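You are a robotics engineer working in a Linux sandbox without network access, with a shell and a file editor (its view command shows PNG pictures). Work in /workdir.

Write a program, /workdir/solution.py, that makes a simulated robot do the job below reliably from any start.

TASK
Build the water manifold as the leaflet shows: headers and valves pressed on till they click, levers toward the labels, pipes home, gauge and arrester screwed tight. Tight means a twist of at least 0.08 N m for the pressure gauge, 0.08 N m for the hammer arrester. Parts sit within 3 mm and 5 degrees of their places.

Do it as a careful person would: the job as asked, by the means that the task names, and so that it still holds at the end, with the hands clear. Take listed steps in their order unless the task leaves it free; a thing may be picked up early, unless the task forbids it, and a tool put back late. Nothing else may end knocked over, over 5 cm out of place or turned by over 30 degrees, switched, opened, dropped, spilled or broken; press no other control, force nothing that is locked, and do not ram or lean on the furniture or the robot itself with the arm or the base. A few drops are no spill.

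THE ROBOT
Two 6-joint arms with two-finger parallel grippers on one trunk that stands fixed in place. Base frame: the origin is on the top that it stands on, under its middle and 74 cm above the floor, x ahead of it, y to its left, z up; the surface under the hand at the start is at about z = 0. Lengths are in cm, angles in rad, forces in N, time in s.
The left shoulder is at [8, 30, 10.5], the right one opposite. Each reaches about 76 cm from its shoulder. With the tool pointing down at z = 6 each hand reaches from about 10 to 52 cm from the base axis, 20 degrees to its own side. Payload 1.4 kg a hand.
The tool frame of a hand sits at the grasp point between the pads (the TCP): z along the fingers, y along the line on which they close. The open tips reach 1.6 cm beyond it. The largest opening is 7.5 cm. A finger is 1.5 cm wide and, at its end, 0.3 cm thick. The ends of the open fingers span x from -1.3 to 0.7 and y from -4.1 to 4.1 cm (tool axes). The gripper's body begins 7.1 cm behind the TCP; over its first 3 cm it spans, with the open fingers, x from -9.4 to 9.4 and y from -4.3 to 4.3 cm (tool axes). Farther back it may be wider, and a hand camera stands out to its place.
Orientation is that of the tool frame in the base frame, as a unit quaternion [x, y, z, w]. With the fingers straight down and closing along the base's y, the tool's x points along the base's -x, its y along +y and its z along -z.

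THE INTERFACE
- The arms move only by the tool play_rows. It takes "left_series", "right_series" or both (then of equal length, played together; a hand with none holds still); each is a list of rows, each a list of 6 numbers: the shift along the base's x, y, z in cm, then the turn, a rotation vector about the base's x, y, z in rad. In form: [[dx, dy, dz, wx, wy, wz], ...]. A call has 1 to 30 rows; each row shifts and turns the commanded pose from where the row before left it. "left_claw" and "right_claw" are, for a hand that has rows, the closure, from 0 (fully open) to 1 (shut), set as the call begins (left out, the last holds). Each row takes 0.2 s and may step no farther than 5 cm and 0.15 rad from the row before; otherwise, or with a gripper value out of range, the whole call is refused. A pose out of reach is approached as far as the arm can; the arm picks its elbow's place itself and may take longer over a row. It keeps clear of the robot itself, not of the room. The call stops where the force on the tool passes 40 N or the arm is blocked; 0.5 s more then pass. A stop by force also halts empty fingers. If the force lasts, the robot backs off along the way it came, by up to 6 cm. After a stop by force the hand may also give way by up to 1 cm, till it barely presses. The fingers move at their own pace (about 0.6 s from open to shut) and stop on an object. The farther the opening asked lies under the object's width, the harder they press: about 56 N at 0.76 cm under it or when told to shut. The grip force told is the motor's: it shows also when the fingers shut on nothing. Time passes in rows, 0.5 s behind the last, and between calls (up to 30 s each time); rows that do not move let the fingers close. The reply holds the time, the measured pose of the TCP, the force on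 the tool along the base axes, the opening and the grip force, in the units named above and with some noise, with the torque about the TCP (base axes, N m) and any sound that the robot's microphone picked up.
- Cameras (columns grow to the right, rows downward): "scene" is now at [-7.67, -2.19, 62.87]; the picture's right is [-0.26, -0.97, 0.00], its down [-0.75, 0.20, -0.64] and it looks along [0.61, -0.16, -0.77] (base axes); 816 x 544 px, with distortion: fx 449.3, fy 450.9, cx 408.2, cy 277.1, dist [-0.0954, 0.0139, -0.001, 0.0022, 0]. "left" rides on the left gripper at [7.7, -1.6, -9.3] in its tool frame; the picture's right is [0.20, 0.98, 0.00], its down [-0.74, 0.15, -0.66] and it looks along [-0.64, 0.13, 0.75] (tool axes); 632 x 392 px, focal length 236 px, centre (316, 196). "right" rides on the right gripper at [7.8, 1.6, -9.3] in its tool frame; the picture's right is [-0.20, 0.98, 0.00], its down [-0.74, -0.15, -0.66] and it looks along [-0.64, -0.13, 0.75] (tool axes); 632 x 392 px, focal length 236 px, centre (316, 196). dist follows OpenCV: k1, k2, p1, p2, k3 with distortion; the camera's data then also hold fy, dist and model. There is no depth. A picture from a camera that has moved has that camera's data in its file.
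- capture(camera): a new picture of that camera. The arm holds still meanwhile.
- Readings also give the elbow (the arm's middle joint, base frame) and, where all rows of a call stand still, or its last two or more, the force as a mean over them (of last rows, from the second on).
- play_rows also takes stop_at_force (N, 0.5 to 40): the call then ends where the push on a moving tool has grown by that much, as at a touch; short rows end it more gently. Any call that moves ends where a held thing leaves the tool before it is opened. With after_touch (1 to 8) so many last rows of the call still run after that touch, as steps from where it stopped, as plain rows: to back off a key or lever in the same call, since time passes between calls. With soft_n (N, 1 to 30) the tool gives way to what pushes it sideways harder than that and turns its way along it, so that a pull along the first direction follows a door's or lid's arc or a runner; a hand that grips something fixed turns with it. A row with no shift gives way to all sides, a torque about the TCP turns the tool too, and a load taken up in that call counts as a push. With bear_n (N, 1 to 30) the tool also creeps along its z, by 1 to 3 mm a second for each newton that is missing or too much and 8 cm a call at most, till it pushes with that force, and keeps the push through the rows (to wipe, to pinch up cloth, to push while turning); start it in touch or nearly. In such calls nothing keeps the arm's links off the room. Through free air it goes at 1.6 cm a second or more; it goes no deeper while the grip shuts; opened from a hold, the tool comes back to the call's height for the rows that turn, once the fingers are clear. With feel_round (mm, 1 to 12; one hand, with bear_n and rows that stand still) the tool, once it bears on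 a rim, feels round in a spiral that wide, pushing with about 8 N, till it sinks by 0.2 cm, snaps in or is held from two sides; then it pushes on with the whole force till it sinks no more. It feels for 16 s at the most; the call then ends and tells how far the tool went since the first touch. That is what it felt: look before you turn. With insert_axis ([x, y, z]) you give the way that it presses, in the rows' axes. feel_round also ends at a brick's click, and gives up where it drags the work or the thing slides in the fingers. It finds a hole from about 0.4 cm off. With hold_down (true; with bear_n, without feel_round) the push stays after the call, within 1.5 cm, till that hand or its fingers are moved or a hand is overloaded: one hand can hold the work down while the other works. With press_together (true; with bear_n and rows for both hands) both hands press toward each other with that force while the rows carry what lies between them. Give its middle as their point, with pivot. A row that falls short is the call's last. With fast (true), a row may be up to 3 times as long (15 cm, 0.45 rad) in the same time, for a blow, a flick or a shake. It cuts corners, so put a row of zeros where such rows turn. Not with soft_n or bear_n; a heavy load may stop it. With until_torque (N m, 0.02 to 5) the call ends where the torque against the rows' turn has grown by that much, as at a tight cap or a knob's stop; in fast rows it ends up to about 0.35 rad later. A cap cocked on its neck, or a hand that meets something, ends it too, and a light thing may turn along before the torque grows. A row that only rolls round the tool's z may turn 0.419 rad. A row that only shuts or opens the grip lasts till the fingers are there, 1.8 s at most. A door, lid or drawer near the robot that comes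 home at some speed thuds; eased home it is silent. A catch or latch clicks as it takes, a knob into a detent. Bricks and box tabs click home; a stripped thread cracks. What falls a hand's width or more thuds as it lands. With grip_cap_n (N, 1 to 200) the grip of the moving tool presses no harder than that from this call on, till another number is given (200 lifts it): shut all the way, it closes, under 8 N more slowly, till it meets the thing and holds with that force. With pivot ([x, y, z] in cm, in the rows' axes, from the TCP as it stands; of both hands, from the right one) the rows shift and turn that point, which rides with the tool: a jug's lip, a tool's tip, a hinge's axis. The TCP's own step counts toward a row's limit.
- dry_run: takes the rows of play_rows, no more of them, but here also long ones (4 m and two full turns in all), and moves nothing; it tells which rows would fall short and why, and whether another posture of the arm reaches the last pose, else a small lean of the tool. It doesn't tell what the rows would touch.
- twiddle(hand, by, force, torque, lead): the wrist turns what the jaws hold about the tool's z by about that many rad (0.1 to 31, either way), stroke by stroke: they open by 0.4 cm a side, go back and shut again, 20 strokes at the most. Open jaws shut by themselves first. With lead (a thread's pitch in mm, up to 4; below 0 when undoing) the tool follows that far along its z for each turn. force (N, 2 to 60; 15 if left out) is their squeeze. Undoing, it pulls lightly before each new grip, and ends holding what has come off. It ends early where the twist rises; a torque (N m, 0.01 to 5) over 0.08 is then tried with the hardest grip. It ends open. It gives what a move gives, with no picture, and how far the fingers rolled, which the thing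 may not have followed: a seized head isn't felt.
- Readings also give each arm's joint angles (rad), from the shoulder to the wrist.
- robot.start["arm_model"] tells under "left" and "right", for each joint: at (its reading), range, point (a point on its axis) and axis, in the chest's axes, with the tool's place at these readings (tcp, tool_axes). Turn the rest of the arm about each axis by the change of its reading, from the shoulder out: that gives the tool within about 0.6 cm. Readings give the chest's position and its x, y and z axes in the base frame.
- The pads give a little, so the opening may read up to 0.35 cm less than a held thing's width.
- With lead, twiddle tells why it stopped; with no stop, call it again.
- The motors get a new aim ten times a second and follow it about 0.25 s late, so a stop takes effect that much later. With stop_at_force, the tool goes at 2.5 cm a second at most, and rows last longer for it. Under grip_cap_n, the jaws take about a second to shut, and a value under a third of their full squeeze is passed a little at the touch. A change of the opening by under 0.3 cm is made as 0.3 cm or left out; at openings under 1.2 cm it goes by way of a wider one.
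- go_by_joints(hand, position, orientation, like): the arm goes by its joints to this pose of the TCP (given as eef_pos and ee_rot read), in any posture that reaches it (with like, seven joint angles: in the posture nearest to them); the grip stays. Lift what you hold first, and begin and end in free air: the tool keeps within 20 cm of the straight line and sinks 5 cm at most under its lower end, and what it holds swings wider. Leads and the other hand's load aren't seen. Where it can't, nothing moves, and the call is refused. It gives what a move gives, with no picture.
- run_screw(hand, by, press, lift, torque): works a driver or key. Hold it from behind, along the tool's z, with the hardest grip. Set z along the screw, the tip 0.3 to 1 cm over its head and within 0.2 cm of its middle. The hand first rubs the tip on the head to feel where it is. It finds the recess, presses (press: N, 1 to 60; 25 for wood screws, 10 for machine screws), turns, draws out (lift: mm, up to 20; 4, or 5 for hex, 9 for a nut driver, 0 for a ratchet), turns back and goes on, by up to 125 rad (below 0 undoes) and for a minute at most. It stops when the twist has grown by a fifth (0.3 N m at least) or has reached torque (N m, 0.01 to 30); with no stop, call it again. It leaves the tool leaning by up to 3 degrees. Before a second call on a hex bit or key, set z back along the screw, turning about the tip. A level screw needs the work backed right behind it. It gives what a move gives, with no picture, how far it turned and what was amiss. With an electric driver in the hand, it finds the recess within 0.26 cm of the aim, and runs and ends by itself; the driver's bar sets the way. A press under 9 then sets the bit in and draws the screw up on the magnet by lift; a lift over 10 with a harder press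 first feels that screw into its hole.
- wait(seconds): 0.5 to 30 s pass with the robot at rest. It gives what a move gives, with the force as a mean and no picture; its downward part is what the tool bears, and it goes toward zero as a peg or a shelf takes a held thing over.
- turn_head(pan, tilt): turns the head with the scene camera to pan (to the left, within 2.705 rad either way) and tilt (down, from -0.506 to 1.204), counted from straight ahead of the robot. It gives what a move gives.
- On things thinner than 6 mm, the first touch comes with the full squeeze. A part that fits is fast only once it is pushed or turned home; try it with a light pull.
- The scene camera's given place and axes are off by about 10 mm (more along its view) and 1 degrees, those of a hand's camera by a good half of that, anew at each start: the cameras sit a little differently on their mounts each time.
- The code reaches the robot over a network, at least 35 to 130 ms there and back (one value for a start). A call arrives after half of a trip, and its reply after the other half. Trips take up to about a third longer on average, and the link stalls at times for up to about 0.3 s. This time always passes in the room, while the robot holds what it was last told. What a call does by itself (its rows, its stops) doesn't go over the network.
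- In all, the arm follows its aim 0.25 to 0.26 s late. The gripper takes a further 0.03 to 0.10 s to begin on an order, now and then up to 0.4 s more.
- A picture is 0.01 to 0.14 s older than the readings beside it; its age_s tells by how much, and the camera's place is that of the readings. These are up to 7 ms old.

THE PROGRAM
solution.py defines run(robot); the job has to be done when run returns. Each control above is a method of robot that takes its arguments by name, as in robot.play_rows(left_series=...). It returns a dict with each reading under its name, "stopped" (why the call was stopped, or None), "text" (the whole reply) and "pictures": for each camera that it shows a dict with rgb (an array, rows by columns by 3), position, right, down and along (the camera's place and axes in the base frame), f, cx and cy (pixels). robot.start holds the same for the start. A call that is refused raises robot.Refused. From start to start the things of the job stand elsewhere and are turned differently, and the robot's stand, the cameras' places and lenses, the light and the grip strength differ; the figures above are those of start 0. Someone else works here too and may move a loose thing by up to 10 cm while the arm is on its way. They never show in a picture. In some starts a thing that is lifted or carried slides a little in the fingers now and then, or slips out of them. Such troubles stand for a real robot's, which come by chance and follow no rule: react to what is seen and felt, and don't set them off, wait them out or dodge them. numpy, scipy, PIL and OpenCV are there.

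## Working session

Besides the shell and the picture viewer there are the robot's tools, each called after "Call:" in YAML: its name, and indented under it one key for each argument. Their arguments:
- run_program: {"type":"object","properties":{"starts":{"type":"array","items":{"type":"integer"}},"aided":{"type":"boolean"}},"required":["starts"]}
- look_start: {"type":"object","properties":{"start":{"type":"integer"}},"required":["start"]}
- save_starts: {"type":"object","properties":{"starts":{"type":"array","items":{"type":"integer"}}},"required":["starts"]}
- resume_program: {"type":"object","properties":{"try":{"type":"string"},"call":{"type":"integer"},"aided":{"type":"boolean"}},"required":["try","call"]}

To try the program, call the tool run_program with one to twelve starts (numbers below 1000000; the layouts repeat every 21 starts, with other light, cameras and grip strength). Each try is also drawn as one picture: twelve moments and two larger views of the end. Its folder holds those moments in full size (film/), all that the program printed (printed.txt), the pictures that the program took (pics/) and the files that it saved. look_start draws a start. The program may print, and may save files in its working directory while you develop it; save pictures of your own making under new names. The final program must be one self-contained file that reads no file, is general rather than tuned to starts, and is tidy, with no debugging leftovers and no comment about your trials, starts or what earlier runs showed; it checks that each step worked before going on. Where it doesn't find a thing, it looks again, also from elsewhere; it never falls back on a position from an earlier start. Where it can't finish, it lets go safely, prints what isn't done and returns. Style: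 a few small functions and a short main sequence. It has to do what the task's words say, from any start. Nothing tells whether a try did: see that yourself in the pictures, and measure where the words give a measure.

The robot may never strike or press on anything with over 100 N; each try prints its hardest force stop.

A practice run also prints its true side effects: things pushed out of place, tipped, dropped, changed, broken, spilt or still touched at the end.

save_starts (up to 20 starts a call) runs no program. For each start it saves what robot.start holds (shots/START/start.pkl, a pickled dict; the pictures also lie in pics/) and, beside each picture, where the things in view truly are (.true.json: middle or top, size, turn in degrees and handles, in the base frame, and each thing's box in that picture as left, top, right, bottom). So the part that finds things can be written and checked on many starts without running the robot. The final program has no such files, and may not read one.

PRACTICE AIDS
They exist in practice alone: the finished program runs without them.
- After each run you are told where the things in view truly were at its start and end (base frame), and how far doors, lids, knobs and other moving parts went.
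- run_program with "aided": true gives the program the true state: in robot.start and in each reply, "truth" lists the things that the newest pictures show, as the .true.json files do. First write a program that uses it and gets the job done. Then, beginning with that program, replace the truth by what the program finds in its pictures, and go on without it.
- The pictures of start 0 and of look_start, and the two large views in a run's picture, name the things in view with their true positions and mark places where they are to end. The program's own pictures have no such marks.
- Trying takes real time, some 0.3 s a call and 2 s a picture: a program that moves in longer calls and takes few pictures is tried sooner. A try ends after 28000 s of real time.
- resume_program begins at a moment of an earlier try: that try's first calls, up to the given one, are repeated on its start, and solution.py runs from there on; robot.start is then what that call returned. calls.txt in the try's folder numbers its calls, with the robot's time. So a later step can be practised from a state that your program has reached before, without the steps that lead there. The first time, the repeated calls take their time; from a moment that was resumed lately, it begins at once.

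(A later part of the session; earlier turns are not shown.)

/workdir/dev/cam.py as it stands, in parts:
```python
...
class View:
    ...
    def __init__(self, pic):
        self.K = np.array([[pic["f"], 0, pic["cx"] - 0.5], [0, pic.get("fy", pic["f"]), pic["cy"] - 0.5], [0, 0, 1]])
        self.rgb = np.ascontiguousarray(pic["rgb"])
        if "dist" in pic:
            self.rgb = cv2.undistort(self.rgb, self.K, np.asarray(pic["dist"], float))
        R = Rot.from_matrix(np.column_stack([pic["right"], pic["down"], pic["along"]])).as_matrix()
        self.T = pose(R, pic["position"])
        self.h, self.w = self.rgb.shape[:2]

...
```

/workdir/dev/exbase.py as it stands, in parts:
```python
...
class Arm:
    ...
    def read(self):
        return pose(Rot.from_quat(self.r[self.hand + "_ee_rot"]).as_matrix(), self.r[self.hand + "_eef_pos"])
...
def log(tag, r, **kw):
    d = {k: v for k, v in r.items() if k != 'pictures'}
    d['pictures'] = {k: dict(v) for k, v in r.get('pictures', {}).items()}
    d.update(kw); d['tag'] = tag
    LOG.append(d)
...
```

View /workdir/v/a.png

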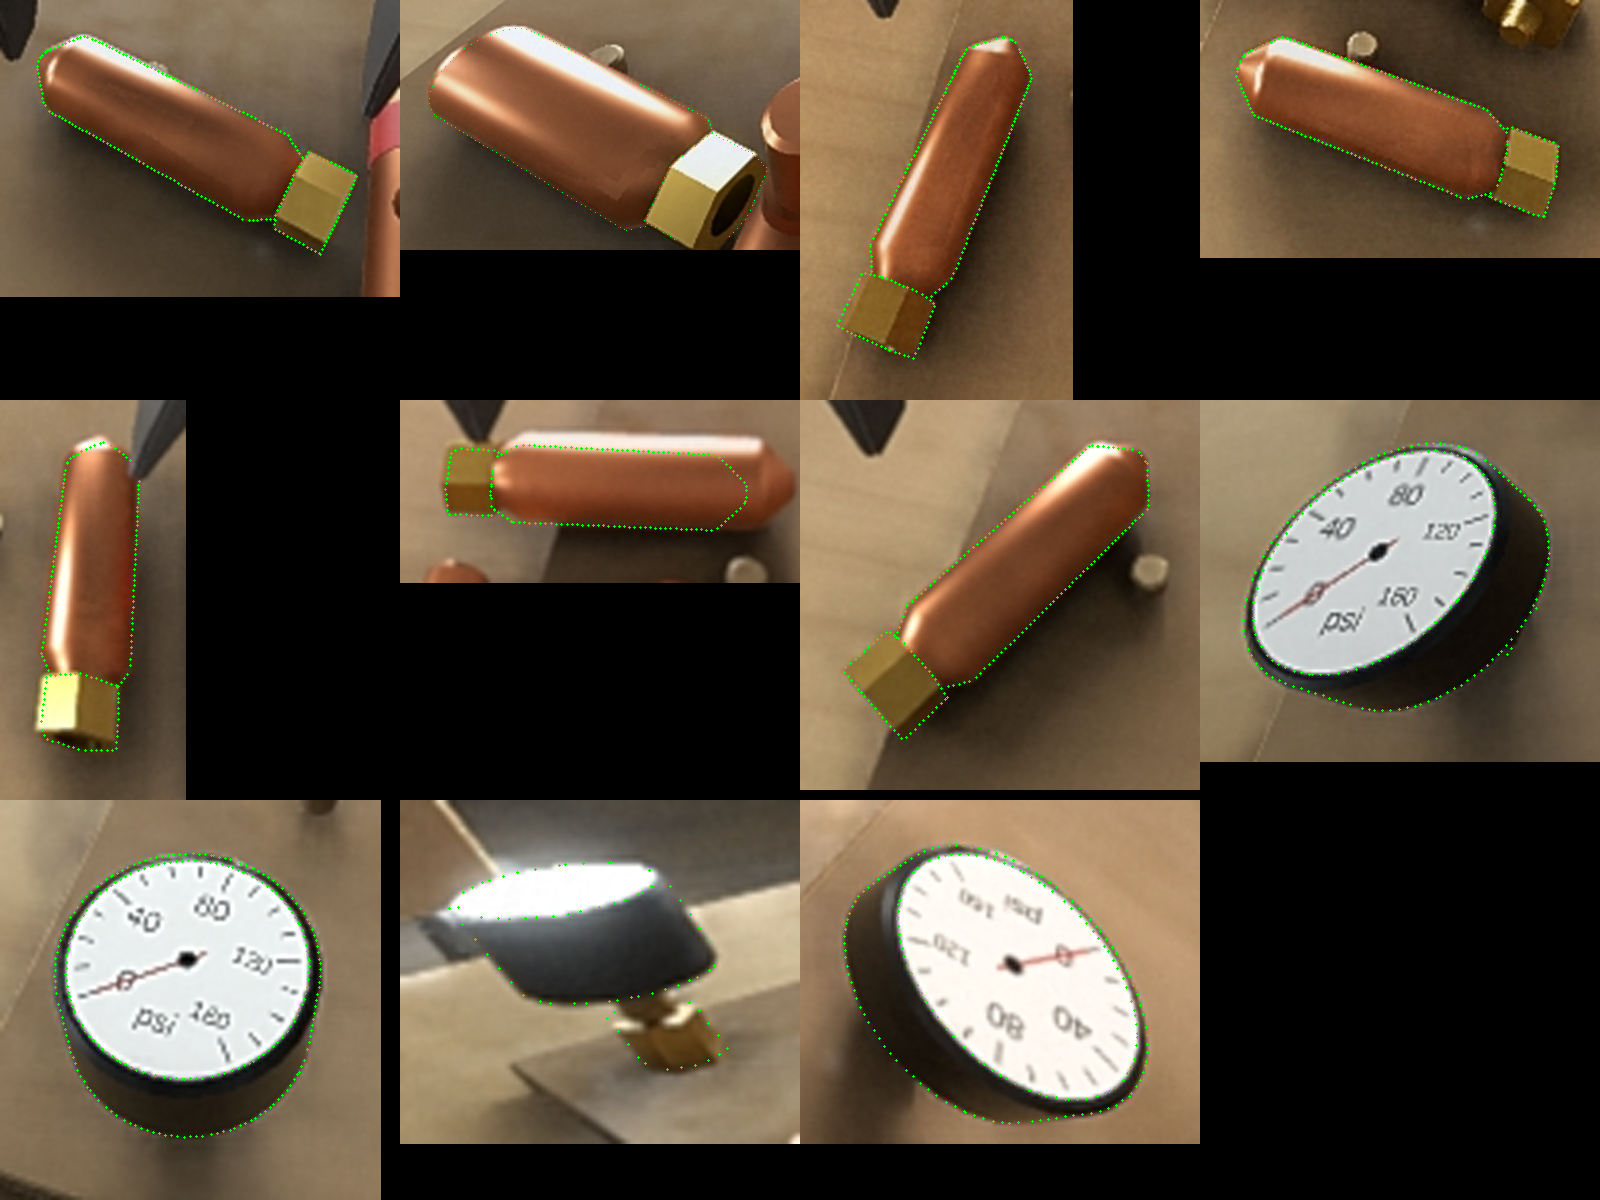

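```bash
mkdir -p /workdir/src; cd /workdir; cat > src/10_math.py <<'E'
"""Builds the kitchen water manifold. Lengths are in cm and angles in rad; poses are 4 x 4 matrices."""
from dataclasses import dataclass
from functools import lru_cache
from itertools import product
from types import SimpleNamespace

import cv2
import numpy as np
from scipy.optimize import least_squares
from scipy.spatial import ConvexHull
from scipy.spatial.transform import Rotation

# ---------------------------------------------------------------- poses

EX, EY, EZ = np.eye(3)
HERE = np.eye(4)
DEG = np.pi / 180
norm = np.linalg.norm


def unit(v):
    v = np.asarray(v, float)
    return v / (norm(v) + 1e-12)


def rot(v):
    a = norm(v) + 1e-12
    x, y, z = np.asarray(v) / a
    K = np.array([[0, -z, y], [z, 0, -x], [-y, x, 0]])
    return np.eye(3) + np.sin(a) * K + (1 - np.cos(a)) * K @ K


def rotvec(R):
    return Rotation.from_matrix(R).as_rotvec()


def pose(R, p=(0, 0, 0)):
    T = np.eye(4)
    T[:3, :3], T[:3, 3] = R, p
    return T


def shift(p):
    return pose(np.eye(3), p)


def turn(v, about=(0, 0, 0)):
    R = rot(v)
    return pose(R, about - R @ about)


def inv(T):
    return pose(T[:3, :3].T, -T[:3, :3].T @ T[:3, 3])


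def apply(T, pts):
    return np.asarray(pts, float) @ T[:3, :3].T + T[:3, 3]


def frame(p, z, x):
    """The pose at p with this z axis, and its x axis as near to x as can be."""
    z = unit(z)
    x = unit(x - z * np.dot(x, z))
    return pose(np.column_stack([x, np.cross(z, x), z]), p)


def step_between(A, B):
    return np.r_[B[:3, 3] - A[:3, 3], rotvec(B[:3, :3] @ A[:3, :3].T)]


def angle(a, b):
    return np.arccos(np.clip(np.dot(unit(a), unit(b)), -1, 1))


E
cat > src/20_body.py <<'E'
# ---------------------------------------------------------------- shapes

# Each colour as (lightness, warmth, greenness); the last one stands for any background.
COLOURS = {"brass": (0, 1, 0.55), "copper": (0, 1, -0.48), "red": (0, 1, -1.4), "blue": (0, -0.5, -0.15),
           "wood": (0, 0.55, 0), "grey": (0, 0, 0), "white": (0.35, 0.15, 0), "dark": (-0.35, 0.1, 0),
           "cream": (0.3, 0.28, 0.14), "any": (0, 0.4, 0)}
BRASS, COPPER, RED, BLUE, WOOD, GREY, WHITE, DARK, CREAM, ANY = range(len(COLOURS))
SHADES = np.array(list(COLOURS.values()), np.float32)
ALONG_X, ALONG_Y = turn(90 * DEG * EY), turn(-90 * DEG * EX)


def lathe(outline, T=HERE, sides=24):
    """Corners of a round solid with this (radius, height) outline."""
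    a = (np.arange(sides) + 0.5) * 2 * np.pi / sides
    k = 2 / (1 + np.cos(np.pi / sides))
    return apply(T, np.vstack([np.c_[k * r * np.cos(a), k * r * np.sin(a), 0 * a + z] for r, z in outline]))


def rod(r, z0, z1, T=HERE, sides=24):
    return lathe([(r, z0), (r, z1)], T, sides)


def box(x, y, z, bevel=0.0):
    lo, hi = np.array([x, y, z], float).T
    signs = np.array(list(product((-1, 1), repeat=3)))
    cuts = bevel * (1 - np.eye(3)) if bevel else [0.0]
    return np.vstack([(lo + hi) / 2 + signs * ((hi - lo) / 2 - cut) for cut in cuts])


class Body:
    """A rigid thing made of convex solids, each given as (colour, corners)."""

    def __init__(self, solids):
        self.solids = solids
        self.colour = np.array([c for c, _ in solids])
        self.verts = np.vstack([p for _, p in solids])
        planes, edges, first, v0, f0 = [], [], [], 0, 0
        for k, (_, pts) in enumerate(solids):
            hull = ConvexHull(pts)
            eq, face = np.unique(hull.equations.round(5), axis=0, return_inverse=True)
            face = face.ravel()
            i, j = np.nonzero(face[:, None] < face[hull.neighbors])
            edges.append(np.c_[hull.simplices[i, (j + 1) % 3] + v0, hull.simplices[i, (j + 2) % 3] + v0,
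                               face[i] + f0, face[hull.neighbors[i, j]] + f0, 0 * i + k])
            planes.append(eq)
            first.append(f0)
            v0, f0 = v0 + len(pts), f0 + len(eq)
        self.planes, self.edges = np.vstack(planes).astype(np.float32), np.vstack(edges)
        self.first = np.array(first)
        self.lo, self.hi = self.verts.min(0), self.verts.max(0)
        self.mid = (self.lo + self.hi) / 2

    def cast(self, eye, rays):
        """For each ray, how far along it the body begins (inf if it misses) and with which solid."""
        far, solid = np.full(len(rays), np.inf), np.zeros(len(rays), int)
        a, b = (self.lo - eye) / (rays + 1e-12), (self.hi - eye) / (rays + 1e-12)
        near = np.maximum(np.minimum(a, b).max(1), 0) <= np.maximum(a, b).min(1)
        if near.any():
            slope = np.float32(rays[near]) @ self.planes[:, :3].T + np.float32(1e-12)
            t = -np.float32(self.planes[:, :3] @ eye + self.planes[:, 3]) / slope
            enter = np.maximum.reduceat(np.where(slope < 0, t, 0), self.first, axis=1)
            leave = np.minimum.reduceat(np.where(slope > 0, t, np.inf), self.first, axis=1)
            enter[enter >= leave] = np.inf
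            far[near], solid[near] = enter.min(1), enter.argmin(1)
        return far, solid

    def gap(self, pts, within=3.0):
        """About how far points lie outside the body; beyond 'within', its bounding box stands for it."""
        gap = norm(np.maximum(np.maximum(self.lo - pts, pts - self.hi), 0), axis=1)
        near = gap < within
        if near.any():
            d = np.float32(pts[near]) @ self.planes[:, :3].T + self.planes[:, 3]
            gap[near] = np.maximum.reduceat(d, self.first, axis=1).min(1)
        return gap

    def rim(self, eye, spacing):
        """Points on the solids' outlines as seen from eye, with their edges."""
        facing = self.planes[:, :3] @ eye + self.planes[:, 3] > 0
        edges = self.edges[facing[self.edges[:, 2]] != facing[self.edges[:, 3]]]
        a, b = self.verts[edges[:, 0]], self.verts[edges[:, 1]]
        span = norm(np.cross(a - eye, b - eye), axis=1) / norm(a - eye, axis=1) / norm(b - eye, axis=1) + 1e-9
        ends = np.cumsum(span)
        at = np.arange(spacing / 2, span.sum() - 1e-6, spacing)
        k = np.searchsorted(ends, at)
        return b[k] + (a - b)[k] * ((ends[k] - at) / span[k])[:, None], edges[k]


E
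cat > src/30_kit.py <<'E'
# ---------------------------------------------------------------- the kit
# A part's frame has its origin under the part and is turned as the part sits on the plate: x away from the
# labels, y toward the inlets. The plate's frame has its origin in the middle of its top.

PITCH = 5.5
BOARD_TOP, PLATE_TOP = 0.9, 1.3
COLD_ROW, HOT_ROW, FIRST_OUTLET = -3.5, 6.5, 8.8


def stud_at(outlets):
    return -PITCH * (outlets - 1) - 6.3


def header_body(band, outlets):
    axis, stud = shift(1.6 * EZ) @ ALONG_Y, stud_at(outlets)
    solids = [(COPPER, rod(1.4, stud + 4.6, 2.8, axis)), (band, rod(1.4, stud + 3.0, stud + 4.6, axis)),
              (COPPER, rod(1.4, stud + 1.4, stud + 3.0, axis)), (COPPER, rod(1.1, 5.6, 7.6, axis)),
              (BRASS, box((-1.6, 1.6), (2.8, 5.6), (0, 3.2), 0.2)),
              (BRASS, box((-1.6, 1.6), (stud - 1.4, stud + 1.4), (0, 3.2), 0.2)),
              (BRASS, rod(0.47, 3.2, 4.35, shift(stud * EY), 16))]
    for k in range(outlets):
        at = shift(-PITCH * k * EY)
        solids += [(COPPER, lathe([(0.78, 3.35), (0.78, 5.5), (0.68, 5.6)], at, 16)), (COPPER, rod(1, 2, 3.35, at, 16))]
    return Body(solids)


def valve_body(lever):
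    return Body([(WHITE, rod(1.15, 0, 0.3)), (WHITE, rod(1.15, 6.5, 6.8)),
                 (BRASS, rod(1.16, 0.3, 2.4)), (BRASS, rod(1.16, 4.4, 6.5)),
                 (BRASS, lathe([(1.0, 2.4), (1.1, 3.4), (1.0, 4.4)], sides=16)),
                 (BRASS, rod(0.5, -1.8, -0.9, shift(3.4 * EZ) @ ALONG_X, 12)),
                 (lever, box((-2.22, -1.8), (-0.7, 0.7), (2.7, 6.4), 0.12))])


def plate_body():
    def label(colour, x, y, height, width):
        return colour, box((x - height / 2, x + height / 2), (y - width / 2, y + width / 2), (-0.01, 0.005))

    solids = [(GREY, box((-10, 10), (-18, 18), (BOARD_TOP - PLATE_TOP, 0)))]
    for row, outlets, colour in ((COLD_ROW, 4, BLUE), (HOT_ROW, 2, RED)):
        stud = FIRST_OUTLET + stud_at(outlets)
        solids += [label(CREAM, row - 3.8, FIRST_OUTLET - PITCH * k, 1.85, 4.65) for k in range(outlets)]
        solids += [label(colour, row - 3.8, stud, 2.0, 5.0)]
        prong = [(1.45, 0), (1.95, 0), (1.45, 2.13), (1.7, 2.72), (1.95, 2.72)]
        for y, side in product((FIRST_OUTLET + 2.2, stud + 2.0), (-1, 1)):
            solids.append((WHITE, np.array([(row + side * x, y + b, z) for x, z in prong for b in (-0.58, 0.58)])))
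    return Body(solids)


@dataclass(eq=False)
class Kind:
    """A sort of part: its shape, the colour to look for, and the ways in which it may rest."""
    name: str
    family: str
    body: Body
    key: int
    rests: tuple
    round: bool = False


UPRIGHT, ON_END = HERE, turn(np.pi * EX)
HEADER_RESTS = (UPRIGHT, ALONG_X, inv(ALONG_X))
VALVE_RESTS = (turn(-13 * DEG * EY) @ ALONG_Y, turn(-167 * DEG * EY) @ ALONG_Y, UPRIGHT, ON_END)
NUT = (BRASS, rod(1.03, 0, 1.3))
PLATE = Kind("mounting plate", "plate", plate_body(), BLUE, (UPRIGHT,))
COLD = Kind("cold water header", "header", header_body(BLUE, 4), BLUE, HEADER_RESTS)
HOT = Kind("hot water header", "header", header_body(RED, 2), RED, HEADER_RESTS)
GAUGE = Kind("pressure gauge", "gauge", Body([
    (WHITE, rod(2.29, 4.5, 4.6, sides=36)), (DARK, rod(2.5, 2.4, 4.55, sides=36)), NUT,
    (BRASS, rod(0.52, 1.3, 2.4, sides=12))]), GREY, (UPRIGHT, ON_END, ALONG_X), True)
ARRESTER = Kind("hammer arrester", "arrester", Body([
    (COPPER, lathe([(0.8, 1.3), (1.24, 2.0), (1.24, 8.45), (0.37, 9.4)])), NUT]), COPPER, (ALONG_X, UPRIGHT), True)
BLUE_VALVE, RED_VALVE = (Kind(name + " lever valve", "valve", valve_body(colour), BRASS, VALVE_RESTS)
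                         for name, colour in (("blue", BLUE), ("red", RED)))
BLUE_PIPE, RED_PIPE, WHITE_PIPE = (
    Kind(name + " plastic pipe", "pipe", Body([(colour, rod(0.8, 0, 9))]), min(colour, GREY), (UPRIGHT, ALONG_X), True)
    for name, colour in (("blue", BLUE), ("red", RED), ("white", WHITE)))


E
cat > src/40_view.py <<'E'
# ---------------------------------------------------------------- pictures
# A scene is a list of (body, pose).

class View:
    """An undistorted picture; T is the pose of its camera."""

    def __init__(self, pic):
        self.focal = np.array([pic["f"], pic.get("fy", pic["f"])])
        self.centre = np.array([pic["cx"] - 0.5, pic["cy"] - 0.5])
        rgb = np.ascontiguousarray(pic["rgb"])
        if "dist" in pic:
            K = np.vstack([np.c_[np.diag(self.focal), self.centre], EZ])
            rgb = cv2.undistort(rgb, K, np.asarray(pic["dist"], float))
        self.rgb, self.size = np.float32(rgb), np.array(rgb.shape[1::-1])
        axes = np.column_stack([pic["right"], pic["down"], pic["along"]])
        self.T = pose(Rotation.from_matrix(axes).as_matrix(), pic["position"])

    def project(self, pts, T=HERE):
        c = apply(inv(self.T) @ T, pts)
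        return c[..., :2] / np.maximum(c[..., 2:], 0.5) * self.focal + self.centre

    def rays(self, uv):
        return np.c_[(uv - self.centre) / self.focal, np.ones(len(uv))] @ self.T[:3, :3].T

    def on_level(self, uv, z):
        d = self.rays(uv)
        return self.T[:3, 3] + d * ((z - self.T[2, 3]) / np.minimum(d[:, 2], -1e-3))[:, None]

    def grid(self, step):
        return np.mgrid[step // 2:self.size[0]:step, step // 2:self.size[1]:step].reshape(2, -1).T

    def inside(self, uv, border=4):
        return ((uv > border) & (uv < self.size - 1 - border)).all(-1)

    def sample(self, image, uv):
        uv = np.clip(uv + 0.5, 0, self.size - 1).astype(int)
        return image[uv[..., 1], uv[..., 0]]

    def cast(self, scene, uv):
        """What these pixels should show: depth, number of the solid (0 on: of the first body) and colour."""
        rays, count = self.rays(uv), 0
        far, solid, colour = np.full(len(uv), np.inf), np.full(len(uv), -1), np.full(len(uv), ANY)
        for body, T in scene:
            d, k = body.cast(apply(inv(T), self.T[:3, 3]), rays @ T[:3, :3])
            hit = d < far
            far[hit], solid[hit], colour[hit] = d[hit], count + k[hit], body.colour[k[hit]]
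            count += len(body.solids)
        return far, solid, colour

    def balance(self, scene):
        """Works out shades that don't depend on the light, taking the wood and the plate as the standard."""
        mix = np.float32([[1 / 6] * 3, [1, 0, -1], [-2.34, 4, -1.66]])
        shade = cv2.transform(np.log(cv2.GaussianBlur(self.rgb, (0, 0), 0.6) + 10), mix)
        uv = self.grid(20)
        colour = self.cast(scene, uv)[2]
        known = (colour == WOOD) | (colour == GREY)
        shade -= np.median((self.sample(shade, uv) - SHADES[colour])[known if known.sum() > 20 else ...], 0)
        self.shade = np.clip(shade, np.float32([-9, -0.5, -1.4]), np.float32([9, 1, 0.56]))
        self.glint = np.clip((self.rgb.min(2) - 170) / 50, 0, 1)
        hues = np.vstack([SHADES[:GREY, 1:], [(0.15, 0)]]).astype(np.float32)
        self.hue = np.argmin([(self.shade[..., 1] - a) ** 2 + (self.shade[..., 2] - b) ** 2 for a, b in hues], 0)
        return self

    def outline(self, body, T, others, spacing=4.0):
        """The visible points of a body's outline, with their normals and the colours on either side."""
        pts, edges = body.rim(apply(inv(T), self.T[:3, 3]), spacing / self.focal[0])
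        uv, depth = self.project(pts, T), apply(inv(self.T) @ T, pts)[:, 2]
        ok = self.inside(uv) & (depth > 2)
        pts, edges, uv, depth = pts[ok], edges[ok], uv[ok], depth[ok]
        along = self.project(pts + 0.01 * (body.verts[edges[:, 1]] - body.verts[edges[:, 0]]), T) - uv
        out = self.project(pts + 0.01 * (body.planes[edges[:, 2], :3] + body.planes[edges[:, 3], :3]), T) - uv
        n = along[:, ::-1] * (1, -1)
        n *= (np.sign((n * out).sum(1)) / (norm(n, axis=1) + 1e-12))[:, None]
        far, solid, colour = (a.reshape(2, -1) for a in self.cast([(body, T), *others], np.r_[uv - 1.2 * n, uv + 1.2 * n]))
        ok = (solid[0] == edges[:, 4]) & (far[1] > depth - 0.3) & (colour[0] != colour[1])
        return SimpleNamespace(pts=pts[ok], uv=uv[ok], n=n[ok], inner=colour[0][ok], outer=colour[1][ok])

    def edges_near(self, line, reach):
        """How far along its normal the real edge lies from each outline point, and how clear it is."""
        s, rows = np.arange(-reach - 3, reach + 3.01, 0.5), np.arange(len(line.uv))
        xy = np.float32(line.uv[:, None] + s[:, None] * line.n[:, None])
        aside = np.float32(line.n[:, None, ::-1] * (1, -1))

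        def profile(image):
            return sum(cv2.remap(image, xy + k * aside, None, cv2.INTER_LINEAR, borderMode=cv2.BORDER_REPLICATE)
                       for k in (-1, 0, 1)) / 3

        def fall(f, w):
            c, n = np.cumsum(f, 1) - f / 2, f.shape[1]
            return (2 * c[:, 6:n - 6] - c[:, 6 - w:n - 6 - w] - c[:, 6 + w:n - 6 + w]) / w

        shade, shiny = profile(self.shade), (line.inner <= COPPER) & ~np.isin(line.outer, (WHITE, CREAM))
        shade += (SHADES[line.inner][:, None] - shade) * (profile(self.glint) * shiny[:, None])[..., None]
        contrast = SHADES[line.inner] - SHADES[line.outer]
        clear = (fall(shade, 5) * (contrast / norm(contrast, axis=1)[:, None])[:, None]).sum(2)
        s = s[6:-6]
        k = np.argmax(clear * np.exp(-0.5 * (s / reach) ** 2), 1)
        rgb = profile(self.rgb)
        sharp = (fall(rgb, 3) * fall(rgb, 6)[rows, k][:, None]).sum(2)
        j = np.clip(np.argmax(np.where(abs(np.arange(len(s)) - k[:, None]) <= 2, sharp, -1e9), 1), 1, len(s) - 2)
        a, b, c = sharp[rows, j - 1], sharp[rows, j], sharp[rows, j + 1]
        return s[j] + 0.5 * np.clip(0.5 * (a - c) / np.minimum(a - 2 * b + c, -1e-6), -1, 1), clear[rows, k]


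def fit(view, body, T, others, spread, reaches=(7, 4, 3, 2, 2), pivot=None, start=None):
    """Moves a body from T until its outline lies on the picture's edges. spread tells how far it may be from
    T (shifts and turns about pivot, in the view's frame). Returns the pose, the share of the outline that
    matches, and the number of outline points."""
    pivot = apply(T, body.mid) if pivot is None else pivot
    guess, T = T, T if start is None else start
    for reach in reaches:
        line = view.outline(body, T, others)
        if len(line.uv) < 8:
            return SimpleNamespace(T=T, match=0.0, count=0, info=np.zeros((6, 6)))
        offset, clear = view.edges_near(line, reach)
        pts = apply(T, line.pts)
        c = apply(inv(view.T), pts)
        slope = np.c_[line.n, -(line.n * c[:, :2]).sum(1) / c[:, 2]] * view.focal[0] / c[:, 2:] @ view.T[:3, :3].T
        moved = T @ inv(guess)
        J = np.c_[slope, np.cross(pts - apply(moved, pivot), slope)]
        gone = np.r_[apply(moved, pivot) - pivot, rotvec(moved[:3, :3])]
        prior, x = np.diag((reach / np.asarray(spread)) ** 2), np.zeros(6)
        for width in (0.8, 0.6, 0.4, 0.3, 0.3):
            w = (clear > 0.1) / (1 + ((offset - J @ x) / (reach * width)) ** 2)
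            info = J.T @ (w[:, None] * J)
            x = np.linalg.solve(info + prior, J.T @ (w * offset) - prior @ gone)
        T = shift(x[:3]) @ turn(x[3:], apply(moved, pivot)) @ T
    match = np.mean((abs(offset - J @ x) < 1.0) & (clear > 0.1))
    return SimpleNamespace(T=T, match=match, count=len(pts), info=info / reach ** 2)


def swings(view, body, T, others, reach, count):
    """The poses, swung about the camera by up to reach pixels, at which a body's outline matches best."""
    line = view.outline(body, T, others, 5.0)
    if len(line.uv) < 8:
        return [T]
    shade, shifts = cv2.GaussianBlur(view.shade, (0, 0), 1.3), np.mgrid[-reach:reach + 1:2, -reach:reach + 1:2]
    shifts = shifts.reshape(2, -1).T
    contrast = SHADES[line.inner] - SHADES[line.outer]
    inner, outer = (view.sample(shade, line.uv + side * line.n + shifts[:, None]) for side in (-2.5, 2.5))
    score = np.clip(((inner - outer) * contrast / norm(contrast, axis=1)[:, None]).sum(2), -0.2, 0.4).mean(1)
    found, middle = [], line.uv.mean(0)
    for _ in range(count):
        best = shifts[score.argmax()]
        a, b = (unit(ray) for ray in view.rays(np.array([middle, middle + best])))
        found.append(turn(np.cross(a, b), view.T[:3, 3]) @ T)
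        score[abs(shifts - best).max(1) < 7] = -9
    return found


def track(view, body, T, others, spread, reach=20, pivot=None):
    """Like fit, for a body that may be well away from where it is expected in the picture."""
    starts = [T] + swings(view, body, T, others, reach, 3)
    fits = [fit(view, body, T, others, spread, pivot=pivot, start=start) for start in starts]
    return max(fits, key=lambda f: f.match * min(f.count, 40))


E
cat > src/45_find.py <<'E'
# ---------------------------------------------------------------- finding parts

@dataclass(eq=False)
class Part:
    kind: Kind
    T: np.ndarray
    match: float = 1.0

    @property
    def place(self):
        return apply(self.T, self.kind.body.mid)


@lru_cache(None)
def core_points(kind):
    """Points along the middle of each solid, with their hues."""
    pts, hues = [], []
    for colour, corners in kind.body.solids:
        lo, hi = corners.min(0), corners.max(0)
        half = np.maximum((hi - lo) / 2 - max(0.5, (hi - lo).min() / 2), 0)
        axes = [np.linspace(-h, h, 1 + min(int(1.5 * h), 4)) if h > 0.7 else [0] for h in half]
        pts += [(lo + hi) / 2 + p for p in product(*axes)]
        hues += [min(colour, GREY)] * (len(pts) - len(hues))
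    return np.array(pts), np.array(hues)


@lru_cache(None)
def stencil(kind, rest):
    """For a way of resting: the pose about an anchor of the key colour, the anchor's height, and marks
    (point, hue, weight) that tell where a hue should show and, by weights below zero, where it shouldn't."""
    pts, hues = core_points(kind)
    T = shift(-apply(kind.rests[rest], pts[hues == kind.key].mean(0))) @ kind.rests[rest]
    verts = apply(T, kind.body.verts)
    weights = 1 / np.sqrt(np.bincount(hues)[hues])
    a = np.arange(0, 2 * np.pi, np.pi / 6)
    ways = np.c_[np.cos(a), np.sin(a), 0 * a]
    level = verts[np.argmax(verts @ ways.T, 0)] * (1, 1, 0) + 0.9 * ways
    main = np.bincount(hues).argmax()
    marks = np.r_[apply(T, pts), level], np.r_[hues, [main] * 12], np.r_[weights / weights.sum(), [-0.06] * 12]
    return T, -verts[:, 2].min(), marks


def guesses(view, kind, seeds, ground, count):
    """Rough poses of a kind whose marks agree with the picture, anchored at the seed pixels; the best first."""
    maps = np.stack([cv2.GaussianBlur(np.float32(view.hue == hue), (0, 0), 1.2) for hue in range(GREY + 1)], -1)
    found = []
    for rest, R in enumerate(kind.rests):
        T, height, (marks, hues, weights) = stencil(kind, rest)
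        spots = view.on_level(seeds, BOARD_TOP + height)
        spots = view.on_level(seeds, ground(spots) + height)
        spots = spots[np.unique((spots / 0.5).round(), axis=0, return_index=True)[1]]
        steps = 1 if kind.round and abs(R[2, 2]) > 0.9 else max(24, int(3 * norm(kind.body.hi - kind.body.lo)))
        turns = [turn(EZ * 2 * np.pi * k / steps) for k in range(steps)]
        score = np.zeros((steps, len(spots)))
        for k, Z in enumerate(turns):
            uv = np.clip(view.project(spots[:, None] + apply(Z, marks)) + 0.5, 0, view.size - 1).astype(int)
            score[k] = maps[uv[..., 1], uv[..., 0], hues] @ weights
        for _ in range(count if len(spots) else 0):
            k, i = np.unravel_index(score.argmax(), score.shape)
            if score[k, i] < 0.25:
                break
            found.append((score[k, i], shift(spots[i]) @ turns[k] @ T))
            alike = abs((np.arange(steps) - k + steps // 2) % steps - steps // 2) <= steps // 6
            score[np.ix_(alike, norm(spots - spots[i], axis=1) < 2.2)] = 0
    return sorted(found, key=lambda f: -f[0])


def colour_match(view, kind, T, others):
    """The share of the pixels within a part's outline that have the right hue, colour by colour."""
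    uv = view.project(kind.body.verts, T)
    lo, hi = np.maximum(uv.min(0), 0), np.minimum(uv.max(0), view.size - 1)
    step = max(1.0, np.sqrt(np.prod(np.maximum(hi - lo, 0)) / 900))
    uv = np.mgrid[lo[0]:hi[0]:step, lo[1]:hi[1]:step].reshape(2, -1).T
    _, solid, colour = view.cast([(kind.body, T), *others], uv)
    own = (solid >= 0) & (solid < len(kind.body.solids))
    hue, want = view.sample(view.hue, uv[own]), np.minimum(colour[own], GREY)
    right = (hue == want) | ((want <= COPPER) & (view.sample(view.glint, uv[own]) > 0.5))
    weights = 1 / np.sqrt(np.bincount(want)[want]) if own.any() else np.zeros(0)
    return (right * weights).sum() / (weights.sum() + 1e-9)


def overlap(a, b):
    """Whether two parts would take up the same room."""
    return any((p.kind.body.gap(apply(inv(p.T) @ q.T, core_points(q.kind)[0]), 1.0) < 0.05).any()
               for p, q in ((a, b), (b, a)))


def find(view, kinds, others, ground, region, count=8):
    """The parts of these kinds that a picture shows within region (a test for points), the clearest first."""
    uv, rough, parts = view.grid(2), [], []
    uv = uv[region(view.on_level(uv, 3.0))]
    for key in {kind.key for kind in kinds}:
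        seeds = uv[view.sample(cv2.erode(np.uint8(view.hue == key), np.ones((2, 2))), uv) > 0]
        seeds = seeds[np.unique((view.on_level(seeds, 3.0) / 0.4).round(), axis=0, return_index=True)[1]]
        seeds = seeds[np.isin(view.cast(others, seeds)[2], (WOOD, ANY) + (GREY,) * (key != GREY))]
        rough += [Part(kind, T, score) for kind in kinds if kind.key == key and len(seeds)
                  for score, T in guesses(view, kind, seeds, ground, count)]
    for guess in sorted(rough, key=lambda p: -p.match):
        if any(score > guess.match + 0.15 and part.match > 0.5 and overlap(part, guess) for score, part in parts):
            continue
        f = fit(view, guess.kind.body, guess.T, others, (1.5, 1.5, 0.6, 0.2, 0.2, 0.4))
        if f.match > 0.4 and f.count > 15:
            parts.append((guess.match, Part(guess.kind, f.T, f.match * colour_match(view, guess.kind, f.T, others))))
    kept = []
    for _, part in sorted(parts, key=lambda p: -p[1].match):
        if part.match > 0.3 and not any(overlap(part, other) for other in kept):
            kept.append(part)
    return kept


E
cat > dev/dv2.py <<'E'
import os
os.environ['OPENBLAS_NUM_THREADS']='1'
import sys,glob,json,pickle,time
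from PIL import Image
for _f in sorted(glob.glob('/workdir/src/*.py')): exec(compile(open(_f).read(),_f,'exec'))
np.set_printoptions(precision=3, suppress=True, linewidth=170)
def rundir(n,s='*'): return sorted(glob.glob(f'/workdir/runs/{n:03d}_start{s}'))[0]
def save(n,a): Image.fromarray(np.uint8(a)).save(f'/workdir/v/{n}.png')
def truth(s):
    return list({(t['name'],tuple(t['centre'])):t for f in glob.glob(f'/workdir/shots/{s}/pics/*.true.json') for t in json.load(open(f))['things']}.values())
def draw(v, items, zoom=600, pad=15, flip=True, whole=False):
    Ss = [v.outline(b, T, o, 1.5) for b, T, o in items]; uv = np.vstack([S.uv for S in Ss]+[np.zeros((0,2))])
    if whole or not len(uv): lo,hi=np.zeros(2,int),v.size
    else: lo = np.maximum(uv.min(0) - pad, 0).astype(int); hi = np.minimum(uv.max(0) + pad, v.size).astype(int)
    if zoom > 20: zoom = zoom / (hi - lo).max()
    im = cv2.resize(np.uint8(v.rgb[lo[1]:hi[1], lo[0]:hi[0]]), None, fx=zoom, fy=zoom, interpolation=cv2.INTER_CUBIC)
    for p in (uv - lo + .5) * zoom - .5: cv2.circle(im, (int(round(p[0])), int(round(p[1]))), 0 if zoom<2.5 else 1, (0, 255, 0), -1)
    return np.ascontiguousarray(im[::-1, ::-1]) if flip and v.size[0]<700 else im
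def tile(ims, name, cols=3):
    h = max(i.shape[0] for i in ims); w = max(i.shape[1] for i in ims)
    W = np.zeros((h * ((len(ims) + cols - 1) // cols), w * cols, 3), np.uint8)
    for k, i in enumerate(ims): W[k // cols * h:k // cols * h + i.shape[0], k % cols * w:k % cols * w + i.shape[1]] = i
    save(name, W)
def ortho(v,x0,x1,y0,y1,z,s=20):
    X,Y=np.meshgrid(np.arange(x1,x0,-1/s),np.arange(y1,y0,-1/s),indexing='ij')
    uv=v.project(np.stack([X,Y,X*0+z],-1)).astype(np.float32)
    return np.uint8(np.clip(cv2.remap(v.rgb,uv[...,0],uv[...,1],cv2.INTER_CUBIC),0,255))
E
cat > dev/s1.py <<'E'
exec(open('/workdir/dev/dv2.py').read())
TABLE=Body([(WOOD,box((0,58),(-68,48),(-3,0)))]); P0=shift((36.3,-10,PLATE_TOP)); O=[];Z=[]
for s in range(40):
    r=pickle.load(open(f'shots/{s}/start.pkl','rb')); t0=time.time(); v=View(r['pictures']['scene']).balance([(TABLE,HERE)])
    ps=find(v,[PLATE],[],lambda p:BOARD_TOP+0*p[:,0],lambda p:(p[:,0]>10)&(p[:,0]<56)&(abs(p[:,1])<60),3)
    if not ps: print(s,'none'); continue
    f=fit(v,PLATE.body,ps[0].T,[],(2,2,2,.03,.03,.1)); e=step_between(P0,f.T)
    v.T=P0@inv(f.T)@v.T; O.append(ortho(v,5,65,-70,50,BOARD_TOP,14))
    t=[t for t in truth(s) if t['name']==COLD.name][0]; T=pose(rot(EZ*np.radians(t['yaw']+90)),np.array(t['centre']))@shift(-COLD.body.mid)
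    h=fit(v,COLD.body,T,[],(.01,.01,.5,.001,.001,.001)); Z.append(step_between(T,h.T)[2])
    if s<8: print(s,round(ps[0].match,2),round(f.match,2),e[:3],e[3:]/DEG,round(time.time()-t0,2),h.match,Z[-1])
print(np.median(Z)); save('a',np.median(O,0))
E
python3 dev/s1.py
```

```text
0 0.89 0.93 [ 0.094 -1.01   0.188] [-0.481  0.019 -1.433] 0.58 0.8376068376068376 -0.5624257332060478
1 0.83 0.89 [-0.004  0.972  0.027] [0.079 0.733 0.162] 0.44 0.811965811965812 -0.5684329131294343
2 0.87 0.92 [0.239 0.554 0.077] [ 0.887  0.79  -0.826] 0.4 0.8297872340425532 -0.4354161761071818
3 0.85 0.94 [ 1.338 -0.556  0.201] [-0.684  0.686  0.225] 0.45 0.85 -0.5543152073826977
4 0.87 0.92 [-1.267 -0.123  0.277] [-0.168  0.967  0.542] 0.44 0.5357142857142857 -0.44767533524765185
5 0.86 0.92 [ 1.328 -0.22   1.054] [-0.076 -0.298  0.555] 0.58 0.6902654867256637 -0.4919722118228087
6 0.79 0.89 [-0.634 -2.041 -0.352] [-0.086  1.056 -0.956] 0.4 0.7528089887640449 -0.4793183474634711
7 0.83 0.89 [-1.014  1.38   0.836] [ 0.955  0.516 -0.002] 0.42 0.6808510638297872 -0.44125930508269834
-0.49588778028044167
```

```bash
cd /workdir; ls; ls src dev; wc -l src/*.py
```

```text
dev
pics
runs
shots
solution.py
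src
start0
v
dev:
c1.py
c2.py
c3.py
cam.py
crop.py
dv.py
dv2.py
ex1.py
ex2.py
ex3.py
exbase.py
f1.py
f2.py
f3.py
f4.py
g1.py
g2.py
g3.py
g4.py
geo.py
h4.pkl
k1.py
k2.py
kin.py
kin0.py
mont.py
parts0.py
s1.py
t1.py
t2.py
t3.py
t4.py
t5.py
t6.py
t7.py
t8.py
tracks.pkl
tracks2.pkl
trk0.py
trk1.py
views6.pkl

src:
10_math.py
20_body.py
30_kit.py
40_view.py
45_find.py
   74 src/10_math.py
   87 src/20_body.py
   79 src/30_kit.py
  157 src/40_view.py
  110 src/45_find.py
  507 total
```

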